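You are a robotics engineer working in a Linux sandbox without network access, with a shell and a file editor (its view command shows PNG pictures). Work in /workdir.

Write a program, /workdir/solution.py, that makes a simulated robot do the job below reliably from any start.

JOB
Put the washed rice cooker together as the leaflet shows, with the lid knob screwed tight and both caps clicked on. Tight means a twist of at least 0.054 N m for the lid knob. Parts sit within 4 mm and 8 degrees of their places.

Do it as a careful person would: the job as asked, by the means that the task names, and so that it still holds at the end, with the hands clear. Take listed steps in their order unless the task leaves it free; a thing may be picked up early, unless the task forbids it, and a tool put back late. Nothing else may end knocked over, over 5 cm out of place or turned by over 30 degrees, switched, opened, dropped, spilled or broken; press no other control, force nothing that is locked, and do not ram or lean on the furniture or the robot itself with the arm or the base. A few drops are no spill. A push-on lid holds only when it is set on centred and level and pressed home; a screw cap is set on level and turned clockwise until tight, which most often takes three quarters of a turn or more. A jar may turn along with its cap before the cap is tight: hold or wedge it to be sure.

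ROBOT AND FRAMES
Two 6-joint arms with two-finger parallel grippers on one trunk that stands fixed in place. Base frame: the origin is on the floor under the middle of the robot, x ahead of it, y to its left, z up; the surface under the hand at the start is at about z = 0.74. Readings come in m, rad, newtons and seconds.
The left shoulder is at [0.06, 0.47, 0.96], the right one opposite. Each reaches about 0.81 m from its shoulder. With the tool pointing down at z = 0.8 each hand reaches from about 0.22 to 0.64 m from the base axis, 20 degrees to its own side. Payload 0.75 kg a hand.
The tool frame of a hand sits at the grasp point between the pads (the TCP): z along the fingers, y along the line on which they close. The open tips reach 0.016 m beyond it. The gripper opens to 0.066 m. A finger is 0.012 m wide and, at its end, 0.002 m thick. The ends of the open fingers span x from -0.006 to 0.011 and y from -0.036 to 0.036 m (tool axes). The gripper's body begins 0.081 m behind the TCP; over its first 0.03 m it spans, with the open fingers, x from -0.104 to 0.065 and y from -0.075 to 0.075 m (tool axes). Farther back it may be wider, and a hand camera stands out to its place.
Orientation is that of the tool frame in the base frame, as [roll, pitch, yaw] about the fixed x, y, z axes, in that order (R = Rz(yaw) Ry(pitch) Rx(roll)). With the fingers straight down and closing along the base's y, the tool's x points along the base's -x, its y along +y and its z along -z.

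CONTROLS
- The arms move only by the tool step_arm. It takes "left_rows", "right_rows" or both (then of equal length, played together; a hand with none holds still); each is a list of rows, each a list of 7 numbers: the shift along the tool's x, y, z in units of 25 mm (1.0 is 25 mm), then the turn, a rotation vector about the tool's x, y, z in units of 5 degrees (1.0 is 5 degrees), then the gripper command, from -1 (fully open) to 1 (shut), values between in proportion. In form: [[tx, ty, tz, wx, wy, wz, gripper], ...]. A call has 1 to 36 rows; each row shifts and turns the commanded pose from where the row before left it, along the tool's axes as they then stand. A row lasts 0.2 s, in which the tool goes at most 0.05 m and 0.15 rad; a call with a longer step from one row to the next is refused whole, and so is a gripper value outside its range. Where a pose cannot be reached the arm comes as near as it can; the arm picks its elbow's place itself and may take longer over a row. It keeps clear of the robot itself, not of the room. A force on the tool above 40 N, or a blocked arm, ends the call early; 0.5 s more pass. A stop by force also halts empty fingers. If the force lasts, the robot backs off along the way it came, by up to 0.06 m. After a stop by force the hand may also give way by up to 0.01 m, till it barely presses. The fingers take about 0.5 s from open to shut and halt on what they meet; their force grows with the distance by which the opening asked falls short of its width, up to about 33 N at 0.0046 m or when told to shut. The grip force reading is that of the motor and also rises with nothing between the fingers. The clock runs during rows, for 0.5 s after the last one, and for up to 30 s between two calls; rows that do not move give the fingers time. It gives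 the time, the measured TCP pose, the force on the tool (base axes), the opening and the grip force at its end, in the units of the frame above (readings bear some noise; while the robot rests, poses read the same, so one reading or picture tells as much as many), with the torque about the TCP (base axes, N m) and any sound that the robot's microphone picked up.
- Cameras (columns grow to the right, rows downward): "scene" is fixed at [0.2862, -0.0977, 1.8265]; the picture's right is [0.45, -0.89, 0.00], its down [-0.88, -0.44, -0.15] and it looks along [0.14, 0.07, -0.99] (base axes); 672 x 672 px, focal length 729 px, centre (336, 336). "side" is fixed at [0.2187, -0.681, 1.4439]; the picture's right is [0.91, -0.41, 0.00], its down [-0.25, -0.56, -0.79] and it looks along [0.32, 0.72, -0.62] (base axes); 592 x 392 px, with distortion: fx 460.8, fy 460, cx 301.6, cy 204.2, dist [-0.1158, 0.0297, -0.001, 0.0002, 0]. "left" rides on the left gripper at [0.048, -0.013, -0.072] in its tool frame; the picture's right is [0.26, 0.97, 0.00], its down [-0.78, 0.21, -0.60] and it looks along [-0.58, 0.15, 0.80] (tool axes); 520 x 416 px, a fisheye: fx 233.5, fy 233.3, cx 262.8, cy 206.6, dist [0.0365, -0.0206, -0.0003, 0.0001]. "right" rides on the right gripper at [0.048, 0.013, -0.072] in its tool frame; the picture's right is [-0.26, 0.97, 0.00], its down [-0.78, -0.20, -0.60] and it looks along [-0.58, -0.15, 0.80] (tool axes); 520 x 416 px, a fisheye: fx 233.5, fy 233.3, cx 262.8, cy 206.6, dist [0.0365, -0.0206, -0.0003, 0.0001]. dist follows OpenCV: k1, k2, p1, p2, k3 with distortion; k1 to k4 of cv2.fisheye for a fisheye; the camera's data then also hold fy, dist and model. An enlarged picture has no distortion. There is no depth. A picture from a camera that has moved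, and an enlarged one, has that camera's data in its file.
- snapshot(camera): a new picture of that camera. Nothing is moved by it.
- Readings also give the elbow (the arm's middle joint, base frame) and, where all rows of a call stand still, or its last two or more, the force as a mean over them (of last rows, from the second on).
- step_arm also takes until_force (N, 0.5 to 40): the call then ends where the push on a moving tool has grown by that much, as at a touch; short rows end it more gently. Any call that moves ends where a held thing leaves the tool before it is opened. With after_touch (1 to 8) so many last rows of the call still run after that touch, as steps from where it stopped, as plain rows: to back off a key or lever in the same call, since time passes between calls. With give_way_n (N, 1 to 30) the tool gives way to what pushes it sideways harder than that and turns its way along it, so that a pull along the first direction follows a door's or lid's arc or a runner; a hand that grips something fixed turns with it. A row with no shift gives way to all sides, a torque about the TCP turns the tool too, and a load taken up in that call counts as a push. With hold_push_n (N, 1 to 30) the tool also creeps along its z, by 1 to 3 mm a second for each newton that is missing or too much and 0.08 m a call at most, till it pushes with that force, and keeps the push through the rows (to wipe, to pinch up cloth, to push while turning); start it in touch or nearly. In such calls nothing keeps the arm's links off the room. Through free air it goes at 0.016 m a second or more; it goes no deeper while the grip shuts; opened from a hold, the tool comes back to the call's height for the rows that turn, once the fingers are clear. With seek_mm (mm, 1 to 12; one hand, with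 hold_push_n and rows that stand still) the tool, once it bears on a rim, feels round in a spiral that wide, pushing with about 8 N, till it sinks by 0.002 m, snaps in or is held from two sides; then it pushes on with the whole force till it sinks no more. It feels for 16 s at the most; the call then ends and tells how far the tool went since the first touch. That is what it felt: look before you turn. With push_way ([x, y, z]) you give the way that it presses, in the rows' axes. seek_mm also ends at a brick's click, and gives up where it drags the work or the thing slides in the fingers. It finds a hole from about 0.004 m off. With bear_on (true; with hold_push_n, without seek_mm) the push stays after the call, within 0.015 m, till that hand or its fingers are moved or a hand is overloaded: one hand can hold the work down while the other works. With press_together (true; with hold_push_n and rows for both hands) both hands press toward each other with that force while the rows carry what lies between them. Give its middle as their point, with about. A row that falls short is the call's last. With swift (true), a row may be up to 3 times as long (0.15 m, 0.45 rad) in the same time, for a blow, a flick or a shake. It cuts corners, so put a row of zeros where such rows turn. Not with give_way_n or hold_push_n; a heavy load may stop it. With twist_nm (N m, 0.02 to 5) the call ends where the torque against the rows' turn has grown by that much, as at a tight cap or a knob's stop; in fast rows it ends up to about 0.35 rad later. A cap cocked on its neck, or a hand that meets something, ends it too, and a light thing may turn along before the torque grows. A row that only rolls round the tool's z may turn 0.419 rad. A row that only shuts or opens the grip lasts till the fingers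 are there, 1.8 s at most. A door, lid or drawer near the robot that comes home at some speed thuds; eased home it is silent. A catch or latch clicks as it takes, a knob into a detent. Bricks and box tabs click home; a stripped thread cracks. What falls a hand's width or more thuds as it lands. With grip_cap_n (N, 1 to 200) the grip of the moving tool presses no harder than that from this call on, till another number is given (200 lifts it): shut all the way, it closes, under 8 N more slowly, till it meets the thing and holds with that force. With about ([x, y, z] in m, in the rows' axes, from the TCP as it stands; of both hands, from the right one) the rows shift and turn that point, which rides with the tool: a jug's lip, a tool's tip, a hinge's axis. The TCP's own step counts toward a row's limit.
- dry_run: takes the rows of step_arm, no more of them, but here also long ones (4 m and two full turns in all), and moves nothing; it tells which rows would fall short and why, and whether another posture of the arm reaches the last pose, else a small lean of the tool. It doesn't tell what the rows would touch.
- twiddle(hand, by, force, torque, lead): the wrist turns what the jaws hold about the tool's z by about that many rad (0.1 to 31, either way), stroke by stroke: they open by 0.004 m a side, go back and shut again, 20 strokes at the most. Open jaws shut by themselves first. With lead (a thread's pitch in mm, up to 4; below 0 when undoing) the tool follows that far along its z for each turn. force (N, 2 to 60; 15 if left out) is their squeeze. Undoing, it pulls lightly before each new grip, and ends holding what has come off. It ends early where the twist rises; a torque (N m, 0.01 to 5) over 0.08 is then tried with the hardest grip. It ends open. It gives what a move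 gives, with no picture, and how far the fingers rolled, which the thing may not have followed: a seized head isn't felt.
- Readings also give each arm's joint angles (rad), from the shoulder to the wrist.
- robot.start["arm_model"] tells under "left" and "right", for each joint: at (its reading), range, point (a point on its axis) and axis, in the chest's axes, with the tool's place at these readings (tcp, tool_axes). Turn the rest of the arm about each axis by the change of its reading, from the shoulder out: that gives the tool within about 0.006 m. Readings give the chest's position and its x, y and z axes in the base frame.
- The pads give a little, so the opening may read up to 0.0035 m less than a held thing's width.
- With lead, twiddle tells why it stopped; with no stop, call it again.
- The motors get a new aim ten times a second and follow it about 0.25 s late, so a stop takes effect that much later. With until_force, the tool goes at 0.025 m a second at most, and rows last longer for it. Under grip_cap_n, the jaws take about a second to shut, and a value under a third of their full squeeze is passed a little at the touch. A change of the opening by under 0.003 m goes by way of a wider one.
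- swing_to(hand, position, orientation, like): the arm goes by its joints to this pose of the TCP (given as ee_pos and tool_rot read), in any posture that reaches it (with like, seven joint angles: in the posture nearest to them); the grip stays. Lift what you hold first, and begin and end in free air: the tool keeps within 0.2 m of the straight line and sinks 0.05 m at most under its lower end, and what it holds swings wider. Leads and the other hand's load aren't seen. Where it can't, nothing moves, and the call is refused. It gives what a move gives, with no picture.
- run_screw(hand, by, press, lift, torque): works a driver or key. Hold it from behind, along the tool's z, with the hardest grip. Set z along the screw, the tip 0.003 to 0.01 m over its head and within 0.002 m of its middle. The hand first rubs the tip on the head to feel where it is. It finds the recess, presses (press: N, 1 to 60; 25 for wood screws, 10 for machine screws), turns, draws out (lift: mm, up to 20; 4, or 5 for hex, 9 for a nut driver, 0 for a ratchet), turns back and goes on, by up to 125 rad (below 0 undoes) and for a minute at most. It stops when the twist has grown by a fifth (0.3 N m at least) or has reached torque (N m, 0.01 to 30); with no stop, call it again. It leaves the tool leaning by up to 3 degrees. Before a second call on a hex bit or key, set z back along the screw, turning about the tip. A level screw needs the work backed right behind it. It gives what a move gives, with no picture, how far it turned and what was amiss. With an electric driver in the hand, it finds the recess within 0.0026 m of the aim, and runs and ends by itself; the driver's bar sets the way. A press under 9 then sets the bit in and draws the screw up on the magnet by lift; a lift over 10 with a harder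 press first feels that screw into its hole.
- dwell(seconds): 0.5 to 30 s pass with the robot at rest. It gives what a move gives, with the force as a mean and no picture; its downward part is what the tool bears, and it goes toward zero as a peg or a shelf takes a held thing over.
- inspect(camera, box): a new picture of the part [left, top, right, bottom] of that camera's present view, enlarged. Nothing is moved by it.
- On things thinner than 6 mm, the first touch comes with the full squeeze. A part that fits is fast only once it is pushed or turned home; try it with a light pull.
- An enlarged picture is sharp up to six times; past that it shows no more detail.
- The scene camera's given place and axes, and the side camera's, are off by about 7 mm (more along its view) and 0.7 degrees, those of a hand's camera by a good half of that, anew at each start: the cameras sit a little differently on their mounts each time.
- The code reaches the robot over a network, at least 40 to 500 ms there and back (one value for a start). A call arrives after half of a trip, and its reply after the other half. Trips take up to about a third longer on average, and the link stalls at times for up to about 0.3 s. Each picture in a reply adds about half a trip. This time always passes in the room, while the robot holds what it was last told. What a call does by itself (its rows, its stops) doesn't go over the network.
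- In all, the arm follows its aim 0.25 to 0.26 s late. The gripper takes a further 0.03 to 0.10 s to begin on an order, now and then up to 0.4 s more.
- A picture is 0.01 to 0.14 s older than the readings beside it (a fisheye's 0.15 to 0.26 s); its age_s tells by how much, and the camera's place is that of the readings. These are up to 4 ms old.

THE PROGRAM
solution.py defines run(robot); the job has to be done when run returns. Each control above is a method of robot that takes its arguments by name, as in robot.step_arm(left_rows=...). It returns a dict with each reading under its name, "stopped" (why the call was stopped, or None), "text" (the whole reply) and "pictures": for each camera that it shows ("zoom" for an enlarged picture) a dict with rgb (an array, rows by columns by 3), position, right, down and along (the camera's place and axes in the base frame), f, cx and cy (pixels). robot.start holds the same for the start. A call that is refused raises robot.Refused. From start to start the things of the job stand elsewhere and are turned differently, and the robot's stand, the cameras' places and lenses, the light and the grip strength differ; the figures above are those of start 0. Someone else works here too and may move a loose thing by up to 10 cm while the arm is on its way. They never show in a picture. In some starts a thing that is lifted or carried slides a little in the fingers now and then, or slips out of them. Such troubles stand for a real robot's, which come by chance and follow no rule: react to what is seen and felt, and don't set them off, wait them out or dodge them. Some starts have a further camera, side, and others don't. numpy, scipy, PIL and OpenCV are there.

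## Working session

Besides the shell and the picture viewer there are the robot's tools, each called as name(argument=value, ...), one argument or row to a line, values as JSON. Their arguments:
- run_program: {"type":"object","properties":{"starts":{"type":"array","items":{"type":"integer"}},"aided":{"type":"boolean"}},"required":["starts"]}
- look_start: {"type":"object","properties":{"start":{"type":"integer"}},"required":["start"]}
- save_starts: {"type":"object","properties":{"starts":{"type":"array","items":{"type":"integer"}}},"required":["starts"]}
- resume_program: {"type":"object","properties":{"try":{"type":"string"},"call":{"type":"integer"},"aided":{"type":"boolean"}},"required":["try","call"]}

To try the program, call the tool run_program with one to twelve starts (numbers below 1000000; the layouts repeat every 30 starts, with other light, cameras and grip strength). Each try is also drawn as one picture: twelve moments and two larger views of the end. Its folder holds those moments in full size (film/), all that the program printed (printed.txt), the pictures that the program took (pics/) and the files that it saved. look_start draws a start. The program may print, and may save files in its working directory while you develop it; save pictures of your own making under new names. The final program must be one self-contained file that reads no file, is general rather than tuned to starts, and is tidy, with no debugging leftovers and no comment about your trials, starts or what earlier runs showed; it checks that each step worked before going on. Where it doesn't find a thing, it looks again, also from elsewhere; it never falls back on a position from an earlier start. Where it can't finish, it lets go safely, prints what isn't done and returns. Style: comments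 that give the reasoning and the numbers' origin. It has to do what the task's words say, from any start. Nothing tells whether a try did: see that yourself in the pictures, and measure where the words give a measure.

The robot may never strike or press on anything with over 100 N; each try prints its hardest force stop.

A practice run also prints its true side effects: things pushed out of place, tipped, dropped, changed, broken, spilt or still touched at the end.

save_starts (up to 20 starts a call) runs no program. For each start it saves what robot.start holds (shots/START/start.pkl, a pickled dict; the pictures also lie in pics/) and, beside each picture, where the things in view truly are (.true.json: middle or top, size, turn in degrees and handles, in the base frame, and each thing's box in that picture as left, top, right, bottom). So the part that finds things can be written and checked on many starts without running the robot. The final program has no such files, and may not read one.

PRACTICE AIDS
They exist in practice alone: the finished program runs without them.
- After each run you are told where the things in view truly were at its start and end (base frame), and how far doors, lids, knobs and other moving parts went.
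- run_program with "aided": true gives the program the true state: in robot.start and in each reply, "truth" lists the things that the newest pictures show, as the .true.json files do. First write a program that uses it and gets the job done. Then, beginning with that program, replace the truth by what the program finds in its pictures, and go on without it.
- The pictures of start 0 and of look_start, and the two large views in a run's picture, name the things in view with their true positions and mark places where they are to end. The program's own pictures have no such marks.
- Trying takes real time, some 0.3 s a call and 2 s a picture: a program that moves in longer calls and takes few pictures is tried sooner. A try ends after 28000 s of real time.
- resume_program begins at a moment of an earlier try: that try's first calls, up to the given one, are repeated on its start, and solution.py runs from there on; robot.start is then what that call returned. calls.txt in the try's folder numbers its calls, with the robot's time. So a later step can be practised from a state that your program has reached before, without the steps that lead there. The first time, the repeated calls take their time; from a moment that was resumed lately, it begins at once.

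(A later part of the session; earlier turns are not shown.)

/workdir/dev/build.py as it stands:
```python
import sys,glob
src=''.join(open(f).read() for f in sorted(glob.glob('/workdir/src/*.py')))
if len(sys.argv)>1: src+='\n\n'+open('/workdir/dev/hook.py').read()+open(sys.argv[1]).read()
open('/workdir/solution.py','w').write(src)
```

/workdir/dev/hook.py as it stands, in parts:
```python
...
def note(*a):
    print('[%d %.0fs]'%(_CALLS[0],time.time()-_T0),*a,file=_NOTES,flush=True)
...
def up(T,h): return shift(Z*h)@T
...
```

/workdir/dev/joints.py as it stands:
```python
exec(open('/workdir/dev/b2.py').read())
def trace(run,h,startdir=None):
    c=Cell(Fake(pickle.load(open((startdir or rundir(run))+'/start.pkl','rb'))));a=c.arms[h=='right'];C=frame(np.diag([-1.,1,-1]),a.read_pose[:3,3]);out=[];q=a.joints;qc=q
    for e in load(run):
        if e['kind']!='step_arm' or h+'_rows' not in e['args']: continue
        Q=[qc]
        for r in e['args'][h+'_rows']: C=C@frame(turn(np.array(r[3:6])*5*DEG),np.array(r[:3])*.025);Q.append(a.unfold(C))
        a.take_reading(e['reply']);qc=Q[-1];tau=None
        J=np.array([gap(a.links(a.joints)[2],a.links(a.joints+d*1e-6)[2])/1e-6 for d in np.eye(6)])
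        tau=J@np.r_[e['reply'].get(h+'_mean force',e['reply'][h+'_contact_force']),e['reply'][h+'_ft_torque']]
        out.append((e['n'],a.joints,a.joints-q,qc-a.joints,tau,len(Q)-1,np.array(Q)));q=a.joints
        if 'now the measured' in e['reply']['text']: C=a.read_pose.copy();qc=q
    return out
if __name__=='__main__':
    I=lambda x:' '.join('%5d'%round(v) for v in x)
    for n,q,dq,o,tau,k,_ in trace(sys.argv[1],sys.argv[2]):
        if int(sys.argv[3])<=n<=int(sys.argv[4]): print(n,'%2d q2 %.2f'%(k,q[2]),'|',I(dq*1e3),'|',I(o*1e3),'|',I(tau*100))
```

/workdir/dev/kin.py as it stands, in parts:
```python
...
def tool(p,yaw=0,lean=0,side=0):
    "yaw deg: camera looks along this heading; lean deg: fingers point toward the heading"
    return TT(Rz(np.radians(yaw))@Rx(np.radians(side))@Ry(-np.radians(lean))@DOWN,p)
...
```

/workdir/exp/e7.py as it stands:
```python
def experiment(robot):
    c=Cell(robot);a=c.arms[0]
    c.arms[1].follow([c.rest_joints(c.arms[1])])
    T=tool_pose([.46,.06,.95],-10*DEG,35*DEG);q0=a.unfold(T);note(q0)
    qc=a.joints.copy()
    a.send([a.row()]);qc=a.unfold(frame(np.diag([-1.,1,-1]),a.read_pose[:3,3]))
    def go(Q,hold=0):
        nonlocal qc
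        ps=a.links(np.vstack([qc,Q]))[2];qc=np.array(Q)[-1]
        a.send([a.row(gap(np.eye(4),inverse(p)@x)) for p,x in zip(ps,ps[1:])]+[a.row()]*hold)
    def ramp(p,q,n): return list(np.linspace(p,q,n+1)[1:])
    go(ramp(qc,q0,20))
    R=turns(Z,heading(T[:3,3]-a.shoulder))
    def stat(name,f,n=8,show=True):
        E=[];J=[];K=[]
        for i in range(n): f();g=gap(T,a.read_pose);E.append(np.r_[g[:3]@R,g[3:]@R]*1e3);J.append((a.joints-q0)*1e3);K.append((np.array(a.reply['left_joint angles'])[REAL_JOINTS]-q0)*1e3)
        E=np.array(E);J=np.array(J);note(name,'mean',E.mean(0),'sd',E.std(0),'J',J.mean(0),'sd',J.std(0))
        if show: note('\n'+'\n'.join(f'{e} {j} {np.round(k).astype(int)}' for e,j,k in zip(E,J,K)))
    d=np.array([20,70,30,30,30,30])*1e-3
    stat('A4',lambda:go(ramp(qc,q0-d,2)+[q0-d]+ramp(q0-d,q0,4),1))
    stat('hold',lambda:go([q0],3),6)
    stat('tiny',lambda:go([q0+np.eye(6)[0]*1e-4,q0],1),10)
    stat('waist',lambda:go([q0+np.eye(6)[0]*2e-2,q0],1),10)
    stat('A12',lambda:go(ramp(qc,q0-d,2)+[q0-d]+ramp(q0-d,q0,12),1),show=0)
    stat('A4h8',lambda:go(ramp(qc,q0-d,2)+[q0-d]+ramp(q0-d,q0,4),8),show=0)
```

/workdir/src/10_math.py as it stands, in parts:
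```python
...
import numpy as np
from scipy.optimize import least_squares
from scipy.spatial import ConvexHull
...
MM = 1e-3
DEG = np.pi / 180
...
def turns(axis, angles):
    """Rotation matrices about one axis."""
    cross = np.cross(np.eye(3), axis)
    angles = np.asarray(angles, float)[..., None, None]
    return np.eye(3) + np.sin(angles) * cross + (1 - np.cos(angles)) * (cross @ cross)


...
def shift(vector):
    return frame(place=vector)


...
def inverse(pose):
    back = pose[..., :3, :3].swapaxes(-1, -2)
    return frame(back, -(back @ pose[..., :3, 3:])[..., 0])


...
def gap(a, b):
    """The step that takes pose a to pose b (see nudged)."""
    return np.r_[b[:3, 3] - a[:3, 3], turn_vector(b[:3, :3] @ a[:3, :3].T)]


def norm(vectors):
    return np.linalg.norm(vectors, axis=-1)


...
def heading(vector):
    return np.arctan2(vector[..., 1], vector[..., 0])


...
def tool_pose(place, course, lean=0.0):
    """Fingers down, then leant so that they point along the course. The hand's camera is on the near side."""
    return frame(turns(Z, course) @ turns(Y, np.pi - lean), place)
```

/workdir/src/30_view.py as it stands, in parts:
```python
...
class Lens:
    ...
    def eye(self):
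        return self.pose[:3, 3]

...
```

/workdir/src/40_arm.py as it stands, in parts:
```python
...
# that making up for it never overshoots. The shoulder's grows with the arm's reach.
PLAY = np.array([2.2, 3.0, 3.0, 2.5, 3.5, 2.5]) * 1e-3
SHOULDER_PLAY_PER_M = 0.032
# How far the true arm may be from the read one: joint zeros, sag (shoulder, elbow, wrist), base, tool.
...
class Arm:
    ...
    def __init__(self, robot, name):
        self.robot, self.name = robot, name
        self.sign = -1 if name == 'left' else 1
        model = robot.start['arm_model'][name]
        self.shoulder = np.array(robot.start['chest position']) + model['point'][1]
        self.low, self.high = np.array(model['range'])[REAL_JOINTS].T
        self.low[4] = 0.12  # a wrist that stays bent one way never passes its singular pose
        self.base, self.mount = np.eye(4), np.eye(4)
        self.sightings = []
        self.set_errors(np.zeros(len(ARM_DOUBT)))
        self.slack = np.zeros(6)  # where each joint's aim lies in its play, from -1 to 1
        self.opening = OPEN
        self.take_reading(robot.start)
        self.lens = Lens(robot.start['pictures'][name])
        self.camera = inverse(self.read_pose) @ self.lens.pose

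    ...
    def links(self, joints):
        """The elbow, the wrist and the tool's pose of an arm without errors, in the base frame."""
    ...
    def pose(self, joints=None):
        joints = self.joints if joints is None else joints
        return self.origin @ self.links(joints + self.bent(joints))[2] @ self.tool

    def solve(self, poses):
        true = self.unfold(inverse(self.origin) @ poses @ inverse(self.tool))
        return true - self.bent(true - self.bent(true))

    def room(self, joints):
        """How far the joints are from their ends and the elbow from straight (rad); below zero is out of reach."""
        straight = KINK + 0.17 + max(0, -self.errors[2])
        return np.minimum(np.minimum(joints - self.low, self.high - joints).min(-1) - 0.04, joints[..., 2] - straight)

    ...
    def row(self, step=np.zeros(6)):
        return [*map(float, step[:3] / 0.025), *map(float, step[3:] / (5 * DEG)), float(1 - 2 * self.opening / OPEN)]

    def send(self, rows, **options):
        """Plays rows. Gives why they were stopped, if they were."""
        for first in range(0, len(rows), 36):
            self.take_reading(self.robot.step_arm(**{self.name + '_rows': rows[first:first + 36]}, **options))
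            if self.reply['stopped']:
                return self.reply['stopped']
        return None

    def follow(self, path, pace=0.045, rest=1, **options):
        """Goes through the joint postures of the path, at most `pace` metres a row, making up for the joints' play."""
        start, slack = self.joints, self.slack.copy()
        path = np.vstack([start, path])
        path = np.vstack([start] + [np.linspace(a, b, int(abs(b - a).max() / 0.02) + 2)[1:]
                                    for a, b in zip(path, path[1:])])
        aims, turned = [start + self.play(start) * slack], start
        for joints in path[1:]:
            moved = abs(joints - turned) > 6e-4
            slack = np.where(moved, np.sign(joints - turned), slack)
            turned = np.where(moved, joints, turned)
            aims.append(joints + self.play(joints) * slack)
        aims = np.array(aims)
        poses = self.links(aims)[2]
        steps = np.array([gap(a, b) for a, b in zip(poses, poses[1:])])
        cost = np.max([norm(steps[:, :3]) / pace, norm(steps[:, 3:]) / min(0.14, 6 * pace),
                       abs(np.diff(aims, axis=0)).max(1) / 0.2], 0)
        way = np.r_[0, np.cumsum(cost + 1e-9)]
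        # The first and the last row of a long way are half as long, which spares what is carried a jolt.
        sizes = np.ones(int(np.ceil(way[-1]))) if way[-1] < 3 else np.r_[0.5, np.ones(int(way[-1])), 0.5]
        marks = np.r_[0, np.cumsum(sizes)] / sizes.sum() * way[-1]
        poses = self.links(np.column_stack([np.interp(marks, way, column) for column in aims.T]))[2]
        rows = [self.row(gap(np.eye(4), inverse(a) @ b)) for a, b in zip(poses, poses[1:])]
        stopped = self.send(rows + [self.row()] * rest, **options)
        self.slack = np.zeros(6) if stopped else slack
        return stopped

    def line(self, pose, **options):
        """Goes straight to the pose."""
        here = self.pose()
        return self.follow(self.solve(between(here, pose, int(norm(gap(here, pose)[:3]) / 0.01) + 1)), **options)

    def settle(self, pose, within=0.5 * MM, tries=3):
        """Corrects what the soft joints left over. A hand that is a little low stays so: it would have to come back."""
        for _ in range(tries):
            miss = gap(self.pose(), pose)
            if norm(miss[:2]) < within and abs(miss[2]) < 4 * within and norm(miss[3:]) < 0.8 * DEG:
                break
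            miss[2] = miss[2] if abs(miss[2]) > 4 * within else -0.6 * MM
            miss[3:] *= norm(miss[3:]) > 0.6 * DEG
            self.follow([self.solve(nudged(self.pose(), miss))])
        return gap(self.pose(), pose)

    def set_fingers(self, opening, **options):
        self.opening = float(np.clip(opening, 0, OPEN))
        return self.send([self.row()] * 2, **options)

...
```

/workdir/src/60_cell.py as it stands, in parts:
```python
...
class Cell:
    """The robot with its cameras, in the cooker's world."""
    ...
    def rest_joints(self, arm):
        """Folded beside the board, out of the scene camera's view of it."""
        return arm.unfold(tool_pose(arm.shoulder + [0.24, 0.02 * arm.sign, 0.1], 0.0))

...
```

run_program(
  starts=[0],
  aided=true,
)

```text
start 0: the program ran to its end; ended at 121 s after 53 calls; force stops 0; side effects: none; picture: runs/017_start0/film.png
truly, at the start (base frame, m): inner pot middle [0.536, 0.279, 0.789], turned -90.0 degrees; steam basket middle [0.369, 0.279, 0.768], turned -90.0 degrees; cooker lid middle [0.623, -0.178, 0.768], turned 93.0 degrees; drip cup middle [0.352, 0.161, 0.769], turned 36.0 degrees; paddle holder middle [0.337, -0.057, 0.771], turned 12.0 degrees; rice paddle middle [0.356, -0.222, 0.824], turned -90.0 degrees; lid knob middle [0.262, 0.022, 0.755], turned 96.0 degrees; vent cap middle [0.406, -0.237, 0.757], turned -154.0 degrees; switch cap middle [0.265, 0.226, 0.748], turned -109.0 degrees; rice cooker middle [0.501, 0.065, 0.802], turned -90.0 degrees; walnut board middle [0.451, 0.054, 0.761], turned -90.0 degrees; tamari flask middle [0.316, -0.355, 0.756], turned -87.0 degrees; mirin flask middle [0.391, -0.355, 0.756], turned -94.0 degrees; starch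 packet middle [0.471, -0.353, 0.758], turned -85.0 degrees; sesame tin middle [0.556, -0.31, 0.759], turned -82.0 degrees
truly, at the end (base frame, m): inner pot middle [0.536, 0.279, 0.789], turned -90.0 degrees; steam basket middle [0.369, 0.279, 0.768], turned -90.0 degrees; cooker lid middle [0.623, -0.178, 0.768], turned 93.0 degrees; drip cup middle [0.352, 0.161, 0.769], turned 36.0 degrees; paddle holder middle [0.337, -0.057, 0.771], turned 12.0 degrees; rice paddle middle [0.356, -0.222, 0.824], turned -90.0 degrees; lid knob middle [0.262, 0.022, 0.755], turned 96.0 degrees; vent cap middle [0.406, -0.237, 0.757], turned -154.0 degrees; switch cap middle [0.265, 0.226, 0.748], turned -109.0 degrees; rice cooker middle [0.501, 0.065, 0.802], turned -90.0 degrees; walnut board middle [0.451, 0.054, 0.761], turned -90.0 degrees; green teacup middle [0.674, 0.189, 0.773], turned -90.0 degrees; tamari flask middle [0.316, -0.355, 0.756], turned -87.0 degrees; brown carton left bottom flap middle [0.336, -0.525, 0.748], turned to 0.0 degrees (shut 90.0, open 0.0); white cruet middle [0.666, 0.269, 0.778], turned -50.0 degrees; mirin flask middle [0.391, -0.355, 0.756], turned -94.0 degrees
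truly, parts that move: brown carton left bottom flap turns from 90 (shut) to 0 (open) degrees: 0 at the start, 0 to 0 on the way, 0 at the end; brown carton front bottom flap turns from 90 (shut) to 0 (open) degrees: 0 at the start, 0 to 0 on the way, 0 at the end; brown carton left wall turns from 90 (shut) to 0 (open) degrees: 2 at the start, 2 to 2 on the way, 2 at the end
```

```bash
cd /workdir && cut -c1-250 $(ls -d runs/* | tail -1)/notes.txt
```

```text
[1 1s] [ 0.9  0.5  1.3 -0.5  0.9  1. ]
[11 11s] A4 mean [ 0.8  1.1  5.1 -0.1 -4.1 -1.8] sd [1.1 0.9 1.  1.9 2.6 1.3] J [ -2.7  -4.9  -8.1   4.7   5.7 -10.3] sd [2.1 2.4 5.2 2.5 2.4 3.9]
[11 11s] 
[ 1.5  1.1  5.4 -2.6 -7.  -0.4] [-3.2 -4.4 -9.7  6.   3.9 -8.7] [ -4  -1 -15   8   5 -13]
[ 1.6  2.1  4.6 -1.7 -2.6 -2.1] [ -5.5  -1.9 -12.2   9.    5.9 -15.7] [ -6  -1 -15   8   7 -16]
[-1.7 -1.   3.  -0.7  1.8 -1.7] [ 1.9 -7.9  2.1  4.   6.5 -4.9] [ 1 -7 -3  6  9 -8]
[ 0.5  1.6  5.3 -2.  -6.5 -0.9] [-3.9 -7.5 -4.1  5.   1.8 -8.5] [-4 -5 -8  6  3 -9]
[ 1.9  1.2  6.4  2.6 -4.5 -3.4] [ -2.6  -2.8 -15.4   4.3   9.7 -14.4] [ -2  -1 -20   5  12 -18]
[ 0.6  1.4  6.4  0.6 -5.9 -4.1] [ -3.2  -8.4  -6.    4.7   4.1 -12.9] [ -2  -8  -8   5   5 -13]
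[ 0.8  0.9  4.4  2.6 -4.5 -0.4] [-1.1 -3.9 -6.7 -0.5  5.3 -4.9] [ -1  -3 -10   1   7  -8]
[ 1.5  1.8  5.3  0.8 -3.3 -1. ] [ -3.8  -2.6 -12.8   5.3   8.3 -12.5] [ -4  -1 -15   6   9 -15]
[17 15s] hold mean [ 0.5  1.5  3.2  1.9  2.2 -1.1] sd [0.4 0.2 1.  0.6 2.1 0.7] J [ -2.9  -1.2  -9.2   4.9   9.3 -12. ] sd [0.6 0.7 1.6 1.  0.7 1.4]
[17 15s] 
[ 1.1  1.9  4.6  0.9 -0.7 -1.8] [ -4.1  -2.2 -11.8   6.4   8.9 -14.5] [ -4  -1 -13   6  10 -15]
[ 0.8  1.6  4.   1.7 -0.2 -1.1] [ -3.2  -2.1  -9.8   4.5   8.5 -11.8] [ -2  -1 -13   6  10 -15]
[ 0.5  1.4  3.4  2.5  1.6 -1. ] [ -2.5  -1.2  -9.7   3.9   9.7 -11.2] [ -2   0 -11   6  10 -15]
[ 0.3  1.5  2.8  1.3  3.2 -1. ] [ -3.   -0.8  -9.1   5.8   9.6 -12.5] [ -2   0 -11   6  10 -15]
[0.1 1.5 2.3 2.6 4.2 0.1] [ -2.3  -0.3  -8.1   3.6  10.4 -10. ] [ -2   0 -10   6  10 -15]
[-0.1  1.2  1.8  2.1  5.  -1.9] [ -2.3  -0.5  -6.6   4.9   8.8 -11.9] [ -2   0 -10   6  10 -15]
[27 20s] tiny mean [-0.6  1.2  0.3  1.9  8.7 -1.7] sd [0.2 0.1 0.7 0.6 1.4 0.5] J [ -2.4   0.9  -4.9   5.9   9.2 -12.3] sd [0.3 0.9 1.1 0.9 0.7 0.8]
[27 20s] 
[-0.2  1.1  1.4  2.2  6.3 -1.3] [ -2.1   0.5  -7.2   5.1  10.  -11.6] [ -2   0 -10   6  10 -15]
[-0.5  1.5  1.2  2.2  6.3 -1.3] [ -2.7  -0.7  -4.5   4.7   8.4 -11.3] [ -2   2  -8   6  10 -15]
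[-0.6  1.4  0.9  1.   7.9 -1.3] [ -3.   -0.   -5.4   7.1   9.5 -13.1] [ -2   2  -8   6  10 -15]
[-0.5  1.2  0.6  1.   7.9 -1.3] [ -2.6   0.6  -5.4   6.7   9.2 -12.3] [ -2   2  -8   6  10 -15]
[-0.6  1.1  0.3  2.3  8.9 -2.2] [ -2.1   1.1  -5.2   5.6   9.5 -12.7] [ -2   2  -8   6  10 -15]
[-0.7  1.2  0.1  1.8  9.7 -2.2] [ -2.5   1.3  -5.3   6.8   9.7 -13.6] [ -2   2  -8   6  10 -15]
[-0.8  1.2 -0.1  1.8  9.7 -2.2] [ -2.4   1.   -4.1   6.4   9.  -13. ] [ -2   2  -8   6  10 -15]
[-0.9  1.1 -0.3  1.8  9.7 -2.2] [ -2.3   1.   -3.4   6.1   8.4 -12.4] [ -2   2  -6   6  10 -15]
[-0.9  1.1 -0.5  1.8  9.7 -2.2] [ -2.3   1.2  -3.    5.8   8.  -12. ] [ -2   4  -6   6  10 -15]
[-0.7  1.1 -0.7  3.1 10.6 -1. ] [ -1.7   2.9  -5.1   4.4  10.3 -10.8] [ -2   4  -6   6  10 -15]
[37 26s] waist mean [-2.3 -2.6 -3.8 -1.7 14.5 -3.2] sd [1.1 0.7 1.9 1.5 4.8 1.8] J [ 4.2  3.   3.2  7.1  6.8 -5.2] sd [1.6 0.4 4.7 3.1 1.6 4. ]
[37 26s] 
[-1.2 -2.  -1.5 -3.7 13.1 -4.9] [  1.7   2.5  -4.   13.1   9.9 -13.9] [  1   4  -6  13  10 -15]
[-1.  -2.5 -1.7 -1.4  9.9 -5.9] [ 3.4  2.2 -1.3  7.6  6.  -9. ] [  3   4  -4   8   9 -11]
[-1.2 -2.6 -2.2 -2.  10.7 -3.9] [ 3.8  2.8 -1.   7.4  6.8 -6.6] [ 3  4 -4  8  9 -9]
[-1.4 -2.6 -2.4 -3.3  9.7 -1. ] [ 3.9  2.7 -0.1  6.9  6.4 -2.6] [ 5  4 -3  8  9 -6]
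[-1.7 -3.3 -3.1 -0.1 10.8 -2.7] [ 6.3  3.1  2.   2.7  6.3 -0.3] [ 6  4 -1  5  7 -4]
[-2.  -3.9 -3.5 -3.1 12.3 -3.9] [ 6.3  2.8  2.8  7.1  5.8 -2.9] [ 6  4 -1  8  9 -6]
[-2.7 -2.9 -4.6  1.6 15.7 -1.9] [ 6.2  3.8  5.   1.9  8.  -0.1] [ 6  4  3  3  9 -2]
[-2.9 -2.7 -5.3 -0.9 16.4 -4. ] [ 4.6  3.   7.9  5.5  4.3 -3.6] [ 5  4  4  6  5 -6]
[-4.4 -1.3 -6.9 -2.3 24.   0.2] [ 2.   3.3 10.2  9.5  8.8 -5.7] [ 1  4  8 12  9 -9]
[-3.9 -2.2 -6.7 -1.8 21.9 -4.4] [ 3.3  3.4 10.1  9.   5.6 -7.6] [ 3  4  8 10  9 -9]
[45 38s] A12 mean [-1.4  1.1  4.2 -4.1 -0.5  1.6] sd [0.6 0.3 0.9 2.  2.4 2.9] J [-2.9 -9.6  0.8  8.1  5.6 -7.4] sd [0.9 1.4 2.3 1.9 3.1 2.8]
[53 50s] A4h8 mean [-1.7  0.9  5.1 -2.6 -2.5  2.4] sd [0.7 0.8 0.4 1.5 2.3 1.2] J [ -1.7 -12.    2.7   4.8   5.7  -4. ] sd [1.6 1.7 3.5 2.  3.3 3.4]
[53 50s] end
```

```bash
cd /workdir && python3 - <<'E'
import re
s=open('src/40_arm.py').read()
s=s.replace('''PLAY = np.array([2.2, 3.0, 3.0, 2.5, 3.5, 2.5]) * 1e-3
SHOULDER_PLAY_PER_M = 0.032''','''PLAY = np.array([2.2, 3.0, 5.0, 4.5, 5.0, 4.0]) * 1e-3
SHOULDER_PLAY_PER_M = 0.036''')
s=s.replace("self.slack = np.zeros(6)  # where each joint's aim lies in its play, from -1 to 1","self.lead = np.zeros(6)  # how far each joint's aim is ahead of it")
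a=s.index("    def follow(");b=s.index("    def line(")
s=s[:a]+'''    def follow(self, path, pace=0.045, rest=1, **options):
        """Goes through the joint postures of the path, at most `pace` metres a row, making up for the joints' play."""
        start, play = self.joints, self.play(self.joints)
        path = np.vstack([start, path])
        path = np.vstack([start] + [np.linspace(a, b, int(abs(b - a).max() / 0.02) + 2)[1:]
                                    for a, b in zip(path, path[1:])])
        aims, turned, slack = [start + self.lead], start, np.clip(self.lead / play, -1, 1)
        for joints in path[1:]:
            moved = abs(joints - turned) > 3e-4
            slack = np.where(moved, np.sign(joints - turned), slack)
            turned = np.where(moved, joints, turned)
            aims.append(joints + self.play(joints) * slack)
        stopped = self.drive(np.array(aims), pace, rest, **options)
        self.lead = np.clip(self.lead, -self.play(self.joints), self.play(self.joints))
        return stopped

    def drive(self, aims, pace=0.045, rest=1, **options):
        """Leads the joints' aims through these postures, of which the first is the present aim."""
        poses = self.links(aims)[2]
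        steps = np.array([gap(a, b) for a, b in zip(poses, poses[1:])])
        cost = np.max([norm(steps[:, :3]) / pace, norm(steps[:, 3:]) / min(0.14, 6 * pace),
                       abs(np.diff(aims, axis=0)).max(1) / 0.2], 0)
        way = np.r_[0, np.cumsum(cost + 1e-9)]
        # The first and the last row of a long way are half as long, which spares what is carried a jolt.
        sizes = np.ones(int(np.ceil(way[-1]))) if way[-1] < 3 else np.r_[0.5, np.ones(int(way[-1])), 0.5]
        marks = np.r_[0, np.cumsum(sizes)] / sizes.sum() * way[-1]
        poses = self.links(np.column_stack([np.interp(marks, way, column) for column in aims.T]))[2]
        rows = [self.row(gap(np.eye(4), inverse(a) @ b)) for a, b in zip(poses, poses[1:])]
        stopped = self.send(rows + [self.row()] * rest, **options)
        self.lead = np.zeros(6) if stopped else aims[-1] - self.joints
        return stopped

    def rates(self, point):
        """The step (see nudged) of a point of the tool for each radian of each joint, as columns."""
        poses = self.pose(self.joints + np.vstack([np.zeros(6), 1e-5 * np.eye(6)])) @ shift(point)
        return np.column_stack([gap(poses[0], pose) for pose in poses[1:]]) / 1e-5

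    def miss(self, goal, point):
        return gap(self.pose() @ shift(point), goal @ shift(point))

    def small_change(self, miss, point):
        """The joints' turns that best make up a small miss of a point of the tool.

        A joint that has to turn back does so only roughly, and the shoulder hardly at all, so these are
        spared, at the cost of a slight tilt: a degree weighs as much as half a millimetre.
        """
        weights = np.array([1, 1, 0.35, 0.03, 0.03, 0.03])
        rates = weights[:, None] * self.rates(point)
        rough = norm(rates.T) * np.array([0.8, 0, 2.5, 2, 2, 2]) * 1e-3
        best = np.inf, None
        for ways in itertools.product((1, -1), (1,), *[(1, -1)] * 4):
            sizes, left = nnls(np.vstack([rates * ways, 0.012 * np.eye(6)]), np.r_[weights * miss, np.zeros(6)])
            back = (sizes > 0) * np.clip(1 - ways * self.lead / self.play(self.joints), 0, 2) / 2
            best = min(best, (np.hypot(left, norm(back * rough)), sizes * ways), key=lambda b: b[0])
        return best[1]

    def nudge(self, goal, point, pace=0.008):
        return self.follow([self.joints + self.small_change(self.miss(goal, point), point)], pace=pace, rest=0)

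'''+s[b:]
a=s.index("    def settle(");b=s.index("    def set_fingers(")
s=s[:a]+s[b:]
open('src/40_arm.py','w').write(s)
s=open('src/10_math.py').read().replace("import least_squares","import least_squares, nnls");open('src/10_math.py','w').write(s)
E
cat > exp/e8.py <<'E'
def experiment(robot):
    c=Cell(robot);rng=np.random.default_rng(1);F=[]
    for a in c.arms: a.follow([c.rest_joints(a)])
    for a in c.arms:
      for i in range(6):
        while 1:
            p=np.array([rng.uniform(.42,.6),rng.uniform(0,.1),.96]);T=tool_pose(p,heading(p-a.shoulder)+rng.uniform(-.8,.8),rng.uniform(10,45)*DEG)
            if a.room(a.solve(up(T,.04)))>.1: break
        pt=np.array([2,0,18])*MM;R=turns(Z,heading(p-a.shoulder))
        a.follow([a.solve(up(T,.045))]);a.line(up(T,.02),pace=.012);s=f'q2 {a.joints[2]:.2f} '
        for h in (12,7,4,2,1,0,-1):
            m=a.miss(T,pt);s+=' '+str(-m[:3]@R*1e3)
            a.nudge(up(T,h*MM),pt)
        m=a.miss(T,pt);note(s,-m[:3]@R*1e3,'rot',m[3:]/DEG)
      a.follow([c.rest_joints(a)])
E
python3 dev/build.py exp/e8.py
```

```text
(no output)
```

run_program(
  starts=[0],
  aided=true,
)

```text
start 0: the program ran to its end; ended at 139 s after 112 calls; force stops 0; side effects: none; picture: runs/018_start0/film.png
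truly, at the start (base frame, m): inner pot middle [0.536, 0.279, 0.789], turned -90.0 degrees; steam basket middle [0.369, 0.279, 0.768], turned -90.0 degrees; cooker lid middle [0.623, -0.178, 0.768], turned 93.0 degrees; drip cup middle [0.352, 0.161, 0.769], turned 36.0 degrees; paddle holder middle [0.337, -0.057, 0.771], turned 12.0 degrees; rice paddle middle [0.356, -0.222, 0.824], turned -90.0 degrees; lid knob middle [0.262, 0.022, 0.755], turned 96.0 degrees; vent cap middle [0.406, -0.237, 0.757], turned -154.0 degrees; switch cap middle [0.265, 0.226, 0.748], turned -109.0 degrees; rice cooker middle [0.501, 0.065, 0.802], turned -90.0 degrees; walnut board middle [0.451, 0.054, 0.761], turned -90.0 degrees; tamari flask middle [0.316, -0.355, 0.756], turned -87.0 degrees; mirin flask middle [0.391, -0.355, 0.756], turned -94.0 degrees; starch packet middle [0.471, -0.353, 0.758], turned -85.0 degrees; sesame tin middle [0.556, -0.31, 0.759], turned -82.0 degrees
truly, at the end (base frame, m): inner pot middle [0.536, 0.279, 0.789], turned -90.0 degrees; steam basket middle [0.369, 0.279, 0.768], turned -90.0 degrees; cooker lid middle [0.623, -0.178, 0.768], turned 93.0 degrees; drip cup middle [0.352, 0.161, 0.769], turned 36.0 degrees; paddle holder middle [0.337, -0.057, 0.771], turned 12.0 degrees; rice paddle middle [0.356, -0.222, 0.824], turned -90.0 degrees; lid knob middle [0.262, 0.022, 0.755], turned 96.0 degrees; vent cap middle [0.406, -0.237, 0.757], turned -154.0 degrees; switch cap middle [0.265, 0.226, 0.748], turned -109.0 degrees; tamari flask middle [0.316, -0.355, 0.756], turned -87.0 degrees; brown carton left bottom flap middle [0.336, -0.525, 0.748], turned to 0.0 degrees (shut 90.0, open 0.0); mirin flask middle [0.391, -0.355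, 0.756], turned -94.0 degrees; dinner tray middle [0.394, 0.534, 0.749], turned -90.0 degrees; brown carton front bottom flap middle [0.332, -0.555, 0.742], turned to 0.0 degrees (shut 90.0, open 0.0); brown carton left wall middle [0.416, -0.525, 0.748], turned to 2.0 degrees (shut 90.0, open 0.0); brown carton middle [0.416, -0.555, 0.742], turned -90.0 degrees
truly, parts that move: brown carton left bottom flap turns from 90 (shut) to 0 (open) degrees: 0 at the start, 0 to 0 on the way, 0 at the end; brown carton front bottom flap turns from 90 (shut) to 0 (open) degrees: 0 at the start, 0 to 0 on the way, 0 at the end; brown carton left wall turns from 90 (shut) to 0 (open) degrees: 2 at the start, 2 to 2 on the way, 2 at the end
```

```bash
cd /workdir && cut -c1-250 $(ls -d runs/* | tail -1)/notes.txt
```

```text
[11 9s] q2 1.36  [ 2.8 -0.4 22.2] [0.5 1.  2.3] [-1.6 -1.3  1.9] [-0.2 -0.8 -3.7] [-0.2  0.1  0.6] [-0.3  0.8  0.8] [-0.5  1.8  0.6] [3.  0.7 0.3] rot [-0.8 -1.1  1.1]
[20 15s] q2 0.93  [ 2.  -0.4 11.6] [-0.5  0.1 11.3] [ 0.3 -0.1 10.3] [ 0.1 -0.9  7.1] [-0.8 -0.8 -3.8] [-1.2  1.3  0.4] [ 1.1  1.  -0.9] [-0.4 -0.9 -3.9] rot [-0.9 -1.4 -0.3]
[29 22s] q2 1.22  [-0.9  2.6 19.6] [-1.2  0.4 10.4] [-1.1 -0.2  4.3] [ 0.1 -0.5  2.1] [0.6 0.6 2.1] [ 0.4  0.1 -0.9] [ 0.5 -0.2 -1. ] [-0.8 -0.5 -1.9] rot [-1.7 -1.1  0.5]
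[38 28s] q2 0.98  [ 3.8 -1.1 21.8] [ 0.1 -0.7  8.8] [0.3 0.6 6.8] [-0.3  0.7  1.9] [ 0.9 -0.2 -0.1] [ 0.2 -0.3 -0.3] [-0.2  0.7 -0.7] [-1.5  1.5 -3.9] rot [-1.1 -1.3  0.3]
[47 36s] q2 1.07  [ 2.9 -0.7 19. ] [0.2 1.1 7.2] [-0.7  0.2  4. ] [-0.4 -0.1  3.4] [ 2.  -1.7  4.9] [1.1 0.5 2.1] [-0.8  0.3 -2.7] [ 0.7  0.3 -2.2] rot [-0.  -0.7 -0.1]
[56 43s] q2 1.16  [ 2.7  0.7 23.7] [ 0.5  0.2 11.2] [-0.1  0.1  6.5] [ 0.3 -0.3  3.4] [-0.8 -0.3  1.7] [ 0.1 -0.2 -2. ] [-0.  -0.2 -2.3] [-1.7 -0.4 -3. ] rot [-0.4 -1.2 -0.1]
[66 53s] q2 0.70  [1.3 3.4 8.1] [ 0.1 -0.3 13.5] [-0.4  0.4 13.7] [-0.2  0.1  8.1] [ 0.2 -0.6  0.9] [ 0.1 -0.5 -0.4] [ 0.  -0.7 -2. ] [-0.7 -0.2 -3.1] rot [ 1.5 -0.8 -0.1]
[75 58s] q2 1.11  [ 0.1 -0.2 20.1] [ 0.2  0.1 14.1] [0.2 0.9 7.2] [-0.5  1.   0.7] [0.2 1.2 1.2] [0.2 0.5 1. ] [0.6 0.4 0.8] [ 0.6 -0.1 -1.2] rot [ 0.1 -0.5 -0. ]
[84 63s] q2 0.87  [ 0.3 -0.5 16.4] [ 0.1  0.  12.4] [-0.4  0.3  7.3] [-0.2  0.8  4. ] [-0.1  0.2  0.2] [-0.3 -0.7 -0.1] [ 1.  -0.2  0.6] [-0.1  0.4 -1.4] rot [ 0.7 -1.1  0. ]
[93 68s] q2 0.72  [-0.6 -1.7 12.7] [ 0.7 -0.2 11.6] [-0.8 -0.   3.6] [-0.4  0.3  3.5] [-0.4 -0.4  1.6] [-0.2  0.3  1.6] [-0.5  0.3 -0.2] [ 0.9  0.2 -1.5] rot [ 1.3 -0.8  0.7]
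[102 74s] q2 0.99  [ 1.2  1.2 23.1] [-0.5 -0.6 10.2] [ 0.3 -0.5  9.4] [ 0.8 -0.3  5.7] [-0.1  0.4  0.1] [-0.2 -0.9 -0.4] [-0.2 -1.6 -0.3] [-0.3 -1.  -1.7] rot [ 0.9 -0.6  0.4]
[111 79s] q2 0.91  [ 1.5 -0.9 21.8] [-1.1 -0.3  8.9] [-0.9 -0.9  6.9] [-0.2 -2.2 -0.7] [ 0.5 -1.   2.5] [ 0.1 -0.2 -2.2] [-0.1  0.5 -4.5] [ 1.3 -0.3  1.6] rot [ 1.7 -0.5  0.8]
[112 80s] end
```

```bash
cd /workdir && cat > t1.py <<'E'
exec(open('/workdir/dev/joints.py').read().split("if __name__")[0])
I=lambda x:' '.join('%5.1f'%v for v in x)
for n,q,dq,o,tau,k,Q in trace('018','left'):
    if 3<n<40: print('%2d %d'%(n,k),'|',I((Q[-1]-Q[0])*1e3),'|',I(dq*1e3),'|',I(o*1e3))
E
python3 t1.py
```

```text
 4 3 |   0.5 -20.1  62.7  51.7 -62.1 -68.2 |   1.4   0.6  49.8  54.9 -66.9 -66.9 |   1.8 -22.2  14.7   9.4 -15.1 -18.3
 5 6 |  -0.0  47.7  15.8  -0.3 -11.9  -9.3 |   0.3  21.1  21.0  -2.4 -17.0 -13.4 |   1.4   4.3   9.5  11.5 -10.0 -14.2
 6 1 |  -7.1  -0.4 -19.3  11.2  24.3  -9.9 |  -3.0   2.5  -2.6  14.4  20.2 -15.0 |  -2.6   1.5  -7.1   8.2  -5.9  -9.1
 7 2 |  -1.7  18.7  -7.4  -0.2   0.3   0.9 |  -2.9  16.5  -9.5   7.5   5.9  -7.4 |  -1.5   3.7  -5.0   0.5 -11.5  -0.8
 8 1 |  -5.6  -0.2 -18.7  -1.6  27.0   1.4 |  -4.3  -0.5 -14.1  -2.5  20.0   5.4 |  -2.8   3.9  -9.7   1.4  -4.6  -4.7
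 9 1 |  -0.0  -0.0  -1.1  -0.0  -0.0  -6.8 |  -2.3   2.4  -5.5  -0.9   8.3   0.5 |  -0.5   1.6  -5.3   2.3 -12.8 -12.0
10 1 |   6.9   0.0  -0.0 -12.8  -8.2  13.9 |   0.4  -1.3   0.5  -8.3  -1.9   2.6 |   5.9   2.9  -5.8  -2.2 -19.1  -0.7
11 1 |   5.4   0.2  13.1  -0.0 -14.7   0.3 |   6.7   2.9  -1.0  -3.4 -20.9   1.0 |   4.6   0.2   8.3   1.1 -12.9  -1.4
12 12 | 345.3 154.8 -503.0 -936.5 473.5 1733.6 | 346.9 153.3 -489.7 -927.7 468.9 1723.0 |   2.9   1.7  -4.9  -7.7  -8.3   9.2
13 3 |  -4.3 -48.0  96.6  -7.7 -94.0  23.2 |   0.1  -3.7  78.1 -10.7 -87.4  28.9 |  -1.5 -42.6  13.5  -4.6 -14.9   3.5
14 1 |  -0.0  -0.0   0.0   0.1  18.4  -1.1 |  -0.4   0.5  -3.1   1.3  15.6  -5.2 |  -1.2 -43.1  16.7  -5.7 -12.1   7.6
15 1 |  -2.6   0.2  13.4   6.6 -20.9   5.7 |  -0.2   0.1   3.9   0.5  -8.2   7.1 |  -3.6 -43.0  26.1   0.4 -24.8   6.2
16 1 |  -2.0   0.6  18.7   3.8 -18.5  -4.8 |  -2.3  -1.4  11.7  10.2 -11.8   0.4 |  -3.3 -41.0  33.1  -6.0 -31.5   1.0
17 1 |  -0.0   0.6  16.3  -9.0 -16.5  -0.9 |  -0.5   1.0  33.9  -1.9 -31.2  -1.9 |  -2.8 -41.3  15.5 -13.2 -16.9   1.9
18 1 |   0.1  -0.5 -13.5  -3.2  11.2   0.1 |  -0.2  -2.4  -8.7  -8.6  12.6  -3.2 |  -2.5 -39.4  10.7  -7.7 -18.3   5.2
19 5 |  -0.3  46.9  -9.6  10.1   1.3   6.4 |  -0.7   8.7 -10.9   2.6  -0.7   4.3 |  -2.1  -1.3  12.0  -0.3 -16.2   7.3
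20 1 |  -0.0   0.0  -0.0   6.0   4.4  -8.8 |  -0.3   3.0   0.7  12.0   5.2  -3.1 |  -1.8  -4.3  11.4  -6.3 -17.1   1.6
21 9 | -184.1 -226.2 187.3 439.0 -99.8 -1087.6 | -184.9 -183.2 171.6 433.5 -89.5 -1080.3 |  -1.0 -47.2  27.0  -0.9 -27.3  -5.6
22 6 |   4.6  47.0  69.6  -3.5 -75.1 -15.8 |  -0.4  -3.3  86.4  -1.1 -85.5 -18.8 |   4.0   3.1  10.2  -3.3 -16.9  -2.6
23 2 |   4.6  15.9  -4.3  -0.2   0.2   4.5 |   3.2  13.9   3.9   2.1  -3.1  -2.0 |   5.5   5.1   2.0  -5.6 -13.6   3.9
24 1 |   1.0   9.4  -5.8  -0.4   0.2   3.6 |   2.0  11.7  -2.1  -3.0   1.0   3.7 |   4.4   2.8  -1.7  -3.0 -14.4   3.8
25 1 |  -0.0   5.8  -5.0  -3.4   0.1   2.4 |   0.3   7.8  -6.1   1.2   1.0  -0.6 |   4.1   0.8  -0.6  -7.6 -15.3   6.7
26 1 |   0.0   0.0   0.0  -3.0   0.0   3.0 |  -0.4   1.4  -2.6  -5.0   0.3   9.7 |   4.5  -0.5   2.0  -5.6 -15.6   0.0
27 1 |   1.9   7.2  -0.4  -0.0   4.8  -5.2 |   2.5   5.3  -1.0  -4.9   1.4   1.4 |   3.9   1.4   2.6  -0.8 -12.2  -6.6
28 1 |   0.0   0.0   0.0  -0.0   1.0  -2.2 |   0.4   0.3  -0.1  -0.2  -0.2   0.5 |   3.5   1.2   2.7  -0.6 -10.9  -9.3
29 1 |   0.0   0.0   0.0  -0.0   1.4  -2.6 |   0.4  -0.2   2.0   0.2   3.8 -10.0 |   3.1   1.3   0.7  -0.8 -13.3  -1.9
30 3 |  88.2  80.9 -308.1 -16.8 326.0 -114.0 |  89.1  77.9 -303.0 -14.8 323.9 -108.4 |   2.2   4.4  -4.4  -2.8 -11.2  -7.4
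31 8 |  -5.0   1.6  84.7  13.3 -90.1 -15.1 |  -0.2   3.7  67.4   7.0 -89.1 -18.9 |  -2.5   2.4  12.9   3.5 -12.3  -3.6
32 2 |  -4.0  10.3  17.2   5.0   0.5   5.5 |  -3.7  13.7  14.2   7.6   3.5  -2.0 |  -2.8  -1.0  15.9   1.0 -15.2   3.9
33 1 |  -1.1   0.1   5.9   0.0 -10.1   1.4 |  -2.3   3.5   0.2   0.4  -1.2   0.9 |  -1.5  -4.4  21.6   0.6 -24.1   4.4
34 1 |  -0.0   0.2   9.1   6.3  -8.8 -10.5 |  -0.4  -0.3  16.6   1.5 -14.6  -0.8 |  -1.1  -3.9  14.1   5.5 -18.3  -5.3
35 1 |   0.0   0.0  -0.0   3.6  -7.4  -3.6 |   0.5   0.3   7.9   4.4 -14.1  -2.5 |  -1.6  -4.2   6.2   4.7 -11.6  -6.5
36 1 |  -1.9  -0.1  -4.0   0.0   8.3  -2.5 |  -1.8  -0.3   1.2   5.2   2.4 -10.2 |  -1.6  -4.0   0.9  -0.5  -5.6   1.2
37 1 |  -0.0  -0.0  -1.2  -4.6   1.8   4.1 |  -2.0   0.9  -0.7   0.6   2.5  -0.2 |   0.4  -4.9   0.4  -5.7  -6.4   5.5
38 1 |   5.3  13.1  -2.0  -8.2   0.2   7.3 |   0.9   4.4   0.1  -7.4   5.0   4.6 |   4.7   3.8  -1.8  -6.5 -11.2   8.2
39 8 | -61.2   4.9  -6.8 -154.0 -515.1 534.7 | -54.4  12.5 -14.8 -151.6 -499.7 537.5 |  -2.1  -3.9   6.2  -9.0 -26.6   5.5
```

```bash
cd /workdir && python3 - <<'E'
s=open('exp/e7.py').read()
s=s[:s.index("    stat('A4'")]+'''    e5=np.eye(6)[5]
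    def pump(k,amp): return [q0+e5*amp*(i%2==0) for i in range(k)]
    for k,amp in ((0,0),(2,.025),(6,.025),(6,.012),(6,.06)):
        stat(f'P{k} {amp}',lambda:go(ramp(qc,q0-d,2)+[q0-d]+ramp(q0-d,q0,4)+pump(k,amp),1),8,show=0)
    for j in (4,2,3):
        e=np.eye(6)[j]*1e-3;R=[]
        for s in [30]+[3]*7+[-3]*11:
            j0=a.joints;q=qc+e*s;go([q,q+e5*.025,q,q+e5*.025,q]);R.append((a.joints-j0)*1e3)
        note(j,np.array(R).T[[j]],'others',np.abs(np.array(R)[1:]).max(0))
'''
open('exp/e7.py','w').write(s)
E
python3 dev/build.py exp/e7.py
```

```text
(no output)
```

run_program(
  starts=[0],
  aided=true,
)

```text
start 0: the program ran to its end; ended at 227 s after 100 calls; force stops 0; side effects: none; picture: runs/019_start0/film.png
truly, at the start (base frame, m): inner pot middle [0.536, 0.279, 0.789], turned -90.0 degrees; steam basket middle [0.369, 0.279, 0.768], turned -90.0 degrees; cooker lid middle [0.623, -0.178, 0.768], turned 93.0 degrees; drip cup middle [0.352, 0.161, 0.769], turned 36.0 degrees; paddle holder middle [0.337, -0.057, 0.771], turned 12.0 degrees; rice paddle middle [0.356, -0.222, 0.824], turned -90.0 degrees; lid knob middle [0.262, 0.022, 0.755], turned 96.0 degrees; vent cap middle [0.406, -0.237, 0.757], turned -154.0 degrees; switch cap middle [0.265, 0.226, 0.748], turned -109.0 degrees; rice cooker middle [0.501, 0.065, 0.802], turned -90.0 degrees; walnut board middle [0.451, 0.054, 0.761], turned -90.0 degrees; tamari flask middle [0.316, -0.355, 0.756], turned -87.0 degrees; mirin flask middle [0.391, -0.355, 0.756], turned -94.0 degrees; starch packet middle [0.471, -0.353, 0.758], turned -85.0 degrees; sesame tin middle [0.556, -0.31, 0.759], turned -82.0 degrees
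truly, at the end (base frame, m): inner pot middle [0.536, 0.279, 0.789], turned -90.0 degrees; steam basket middle [0.369, 0.279, 0.768], turned -90.0 degrees; cooker lid middle [0.623, -0.178, 0.768], turned 93.0 degrees; drip cup middle [0.352, 0.161, 0.769], turned 36.0 degrees; paddle holder middle [0.337, -0.057, 0.771], turned 12.0 degrees; rice paddle middle [0.356, -0.222, 0.824], turned -90.0 degrees; lid knob middle [0.262, 0.022, 0.755], turned 96.0 degrees; vent cap middle [0.406, -0.237, 0.757], turned -154.0 degrees; switch cap middle [0.265, 0.226, 0.748], turned -109.0 degrees; rice cooker middle [0.501, 0.065, 0.802], turned -90.0 degrees; walnut board middle [0.451, 0.054, 0.761], turned -90.0 degrees; green teacup middle [0.674, 0.189, 0.773], turned -90.0 degrees; tamari flask middle [0.316, -0.355, 0.756], turned -87.0 degrees; brown carton left bottom flap middle [0.336, -0.525, 0.748], turned to 0.0 degrees (shut 90.0, open 0.0); white cruet middle [0.666, 0.269, 0.778], turned -50.0 degrees; mirin flask middle [0.391, -0.355, 0.756], turned -94.0 degrees
truly, parts that move: brown carton left bottom flap turns from 90 (shut) to 0 (open) degrees: 0 at the start, 0 to 0 on the way, 0 at the end; brown carton front bottom flap turns from 90 (shut) to 0 (open) degrees: 0 at the start, 0 to 0 on the way, 0 at the end; brown carton left wall turns from 90 (shut) to 0 (open) degrees: 2 at the start, 2 to 2 on the way, 2 at the end
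```

```bash
cd /workdir && cut -c1-250 $(ls -d runs/* | tail -1)/notes.txt
```

```text
[1 2s] [ 0.9  0.5  1.3 -0.5  0.9  1. ]
[11 17s] P0 0 mean [ 0.7  1.2  5.  -0.5 -1.8 -1.8] sd [0.7 0.8 0.7 2.1 3.1 1.8] J [ -3.   -4.5  -9.4   6.9   8.1 -12.9] sd [1.8 2.7 4.7 2.5 4.9 3.4]
[19 29s] P2 0.025 mean [-0.2  0.4  3.6 -5.  -0.7  5.7] sd [0.5 0.4 0.9 0.9 2.4 2.1] J [-1.4 -3.9 -6.7  7.5  9.4 -2.7] sd [0.7 1.1 3.  1.5 2.1 2.9]
[27 42s] P6 0.025 mean [-1.2 -0.3  1.6 -5.3  4.4  6.4] sd [0.2 0.4 0.4 1.8 1.6 3.6] J [ 0.2 -2.6 -4.   8.1 11.1 -1.3] sd [0.8 1.  1.4 1.3 2.1 4.3]
[35 56s] P6 0.012 mean [-0.7 -0.6  1.8 -4.9  1.7  4.1] sd [0.9 0.5 1.6 2.  4.4 2.1] J [ 0.4 -2.5 -3.6  6.9  7.7 -1.3] sd [1.3 1.4 4.1 2.1 3.6 2.3]
[43 70s] P6 0.06 mean [-1.2 -1.2  1.1 -4.9  3.4  5.1] sd [0.3 0.6 0.7 2.3 1.7 2.6] J [ 1.9 -2.2 -2.3  6.3  8.9  1.2] sd [1.4 1.9 2.3 2.4 1.7 3.9]
[62 83s] 4 [[26.8  1.   3.3  1.9  6.3  6.8  2.  -0.9  0.2 -2.5 -7.5 -0.5 -3.8 -3.4 -8.8  0.5 -0.3 -9.4  5.9]] others [ 1.2  1.2  4.8  6.3  9.4 13.1]
[81 97s] 2 [[21.9 11.6  0.2  3.7 -0.4  3.8  1.8  7.4 -1.3 -0.4  0.2 -2.7 -3.3  0.2 -6.5 -0.8 -3.7 -2.  -5.3]] others [ 0.7  1.4 11.6  5.2  7.4 12. ]
[100 113s] 3 [[27.1  0.1  8.6  1.1  1.7  4.3  2.9  5.9 -2.7 -3.4 -5.7  1.6 -9.4 -3.8 -0.3 -2.3 -3.5 -3.  -4.2]] others [ 0.8  2.1  3.4  9.4  7.9 11.1]
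[100 113s] end
```

```bash
cd /workdir && python3 dev/joints.py 013 left 46 61; grep press runs/013_start23/notes.txt | head -12 | cut -c1-120
```

```text
46 15 q2 1.85 |   474   928  -110   385 -1087  -837 |     2    19     0     3   -22    -5 |    -7  -120   -87     7    -7     1
47  4 q2 1.85 |     1    16     0    12   -16   -12 |     1    22    -1     7   -24   -11 |    -1  -141  -104     8   -12    -1
48  4 q2 1.86 |     0    14     3    21   -18   -23 |     1    28    -5     3   -23    -7 |     1  -320   -30    -4    61    -6
49  4 q2 1.85 |    -2     5    -4    22   -12   -21 |     3    44    -3     0   -28    -6 |    13  -747    14     3   171     1
50  4 q2 1.85 |     0     5    -5    14   -14   -13 |     2    59     1     5   -31   -15 |    16  -980   -12     8   199     0
51  4 q2 1.84 |     0     2    -3    11   -16   -17 |     2    77     2    16   -31   -21 |   -40 -1255  -154    14   122    -1
52  4 q2 1.84 |    -1     3    -1    17    -4   -17 |     1    17     0     4   -13    -6 |     5  -171   -47    -1    24    -6
53  4 q2 1.84 |     0     3    -1    24   -15   -23 |     1    35    -1     3   -14    -8 |    -9  -602   -93     9    76     0
54  4 q2 1.84 |     0     4    -1    24   -13   -23 |     1    51    -1     4   -17   -11 |   -18  -893   -30     8   149     5
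55  4 q2 1.84 |     0     4    -2    24   -16   -22 |     1    68    -1     7   -16   -18 |    -7 -1137   -58     6   173    -1
56  4 q2 1.84 |     0     3    -1    29   -13   -33 |     1    85    -2     8   -18   -17 |   -48 -1449  -181    20   117     2
57  4 q2 1.84 |    -1     2     0    25    -6   -28 |     1    18    -1     6    -9    -5 |    -3  -221    -9    -4    41    -6
58  4 q2 1.84 |     0     4    -1    33   -14   -31 |     1    35    -1     6   -10   -10 |     4  -587     9    -1   110    -2
59  4 q2 1.79 |     2  -196   -42  -305   260   333 |     1   -28   -15    -4     9     5 |    37   212   168    -5    42     1
60 12 q2 1.96 |  -485  -829   163  -319   982   752 |    -9    -7    -7    -7    13    -4 |     4   -23  -204    16  -133     2
[47 67s] press0 pad [-77.3 138.3  13.5] w 0.0 gf 26 F [ 1.  -0.5  3. ] M [ 5. 20. -7.]
[48 68s] press1 pad [-77.6 137.9   7.4] w 0.0 gf 26 F [-3.4  2.8  9.1] M [ 16.  21. -11.]
[49 70s] press2 pad [-74.7 136.    7.2] w 0.0 gf 26 F [-10.9   7.7  22. ] M [24. 35. -7.]
[50 72s] press3 pad [-71.3 133.6   7.2] w 0.0 gf 26 F [-13.7   9.8  28.2] M [ 22.  41. -10.]
[51 73s] press4 pad [-67.5 131.8   7.9] w 0.0 gf 1 F [-14.3  11.3  33. ] M [ -1. -14.   4.]
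[52 75s] press5 pad [-67.  130.7   7.5] w 0.0 gf 0 F [-0.9  0.9  4.5] M [  7.  23. -14.]
[53 77s] press6 pad [-64.4 128.8   7.6] w 0.3 gf 1 F [-5.9  4.7 16.1] M [ 14.  34. -10.]
[54 79s] press7 pad [-62.2 127.1   7.4] w 0.5 gf 1 F [-11.9   9.2  25. ] M [18. 38. -5.]
[55 81s] press8 pad [-59.1 125.1   7.5] w 0.5 gf 2 F [-14.9  11.2  31.3] M [ 24.  41. -11.]
[56 82s] press9 pad [-56.8 123.2   7.7] w 0.3 gf 0 F [-16.8  13.3  37.3] M [-6. -9.  4.]
[57 84s] press10 pad [-55.7 122.    7.9] w 0.0 gf 0 F [-2.8  2.4  6.2] M [  4.  18. -13.]
[58 86s] press11 pad [-53.2 120.3   7.8] w 0.3 gf 2 F [-8.8  6.5 16.6] M [ 13.  33. -13.]
```

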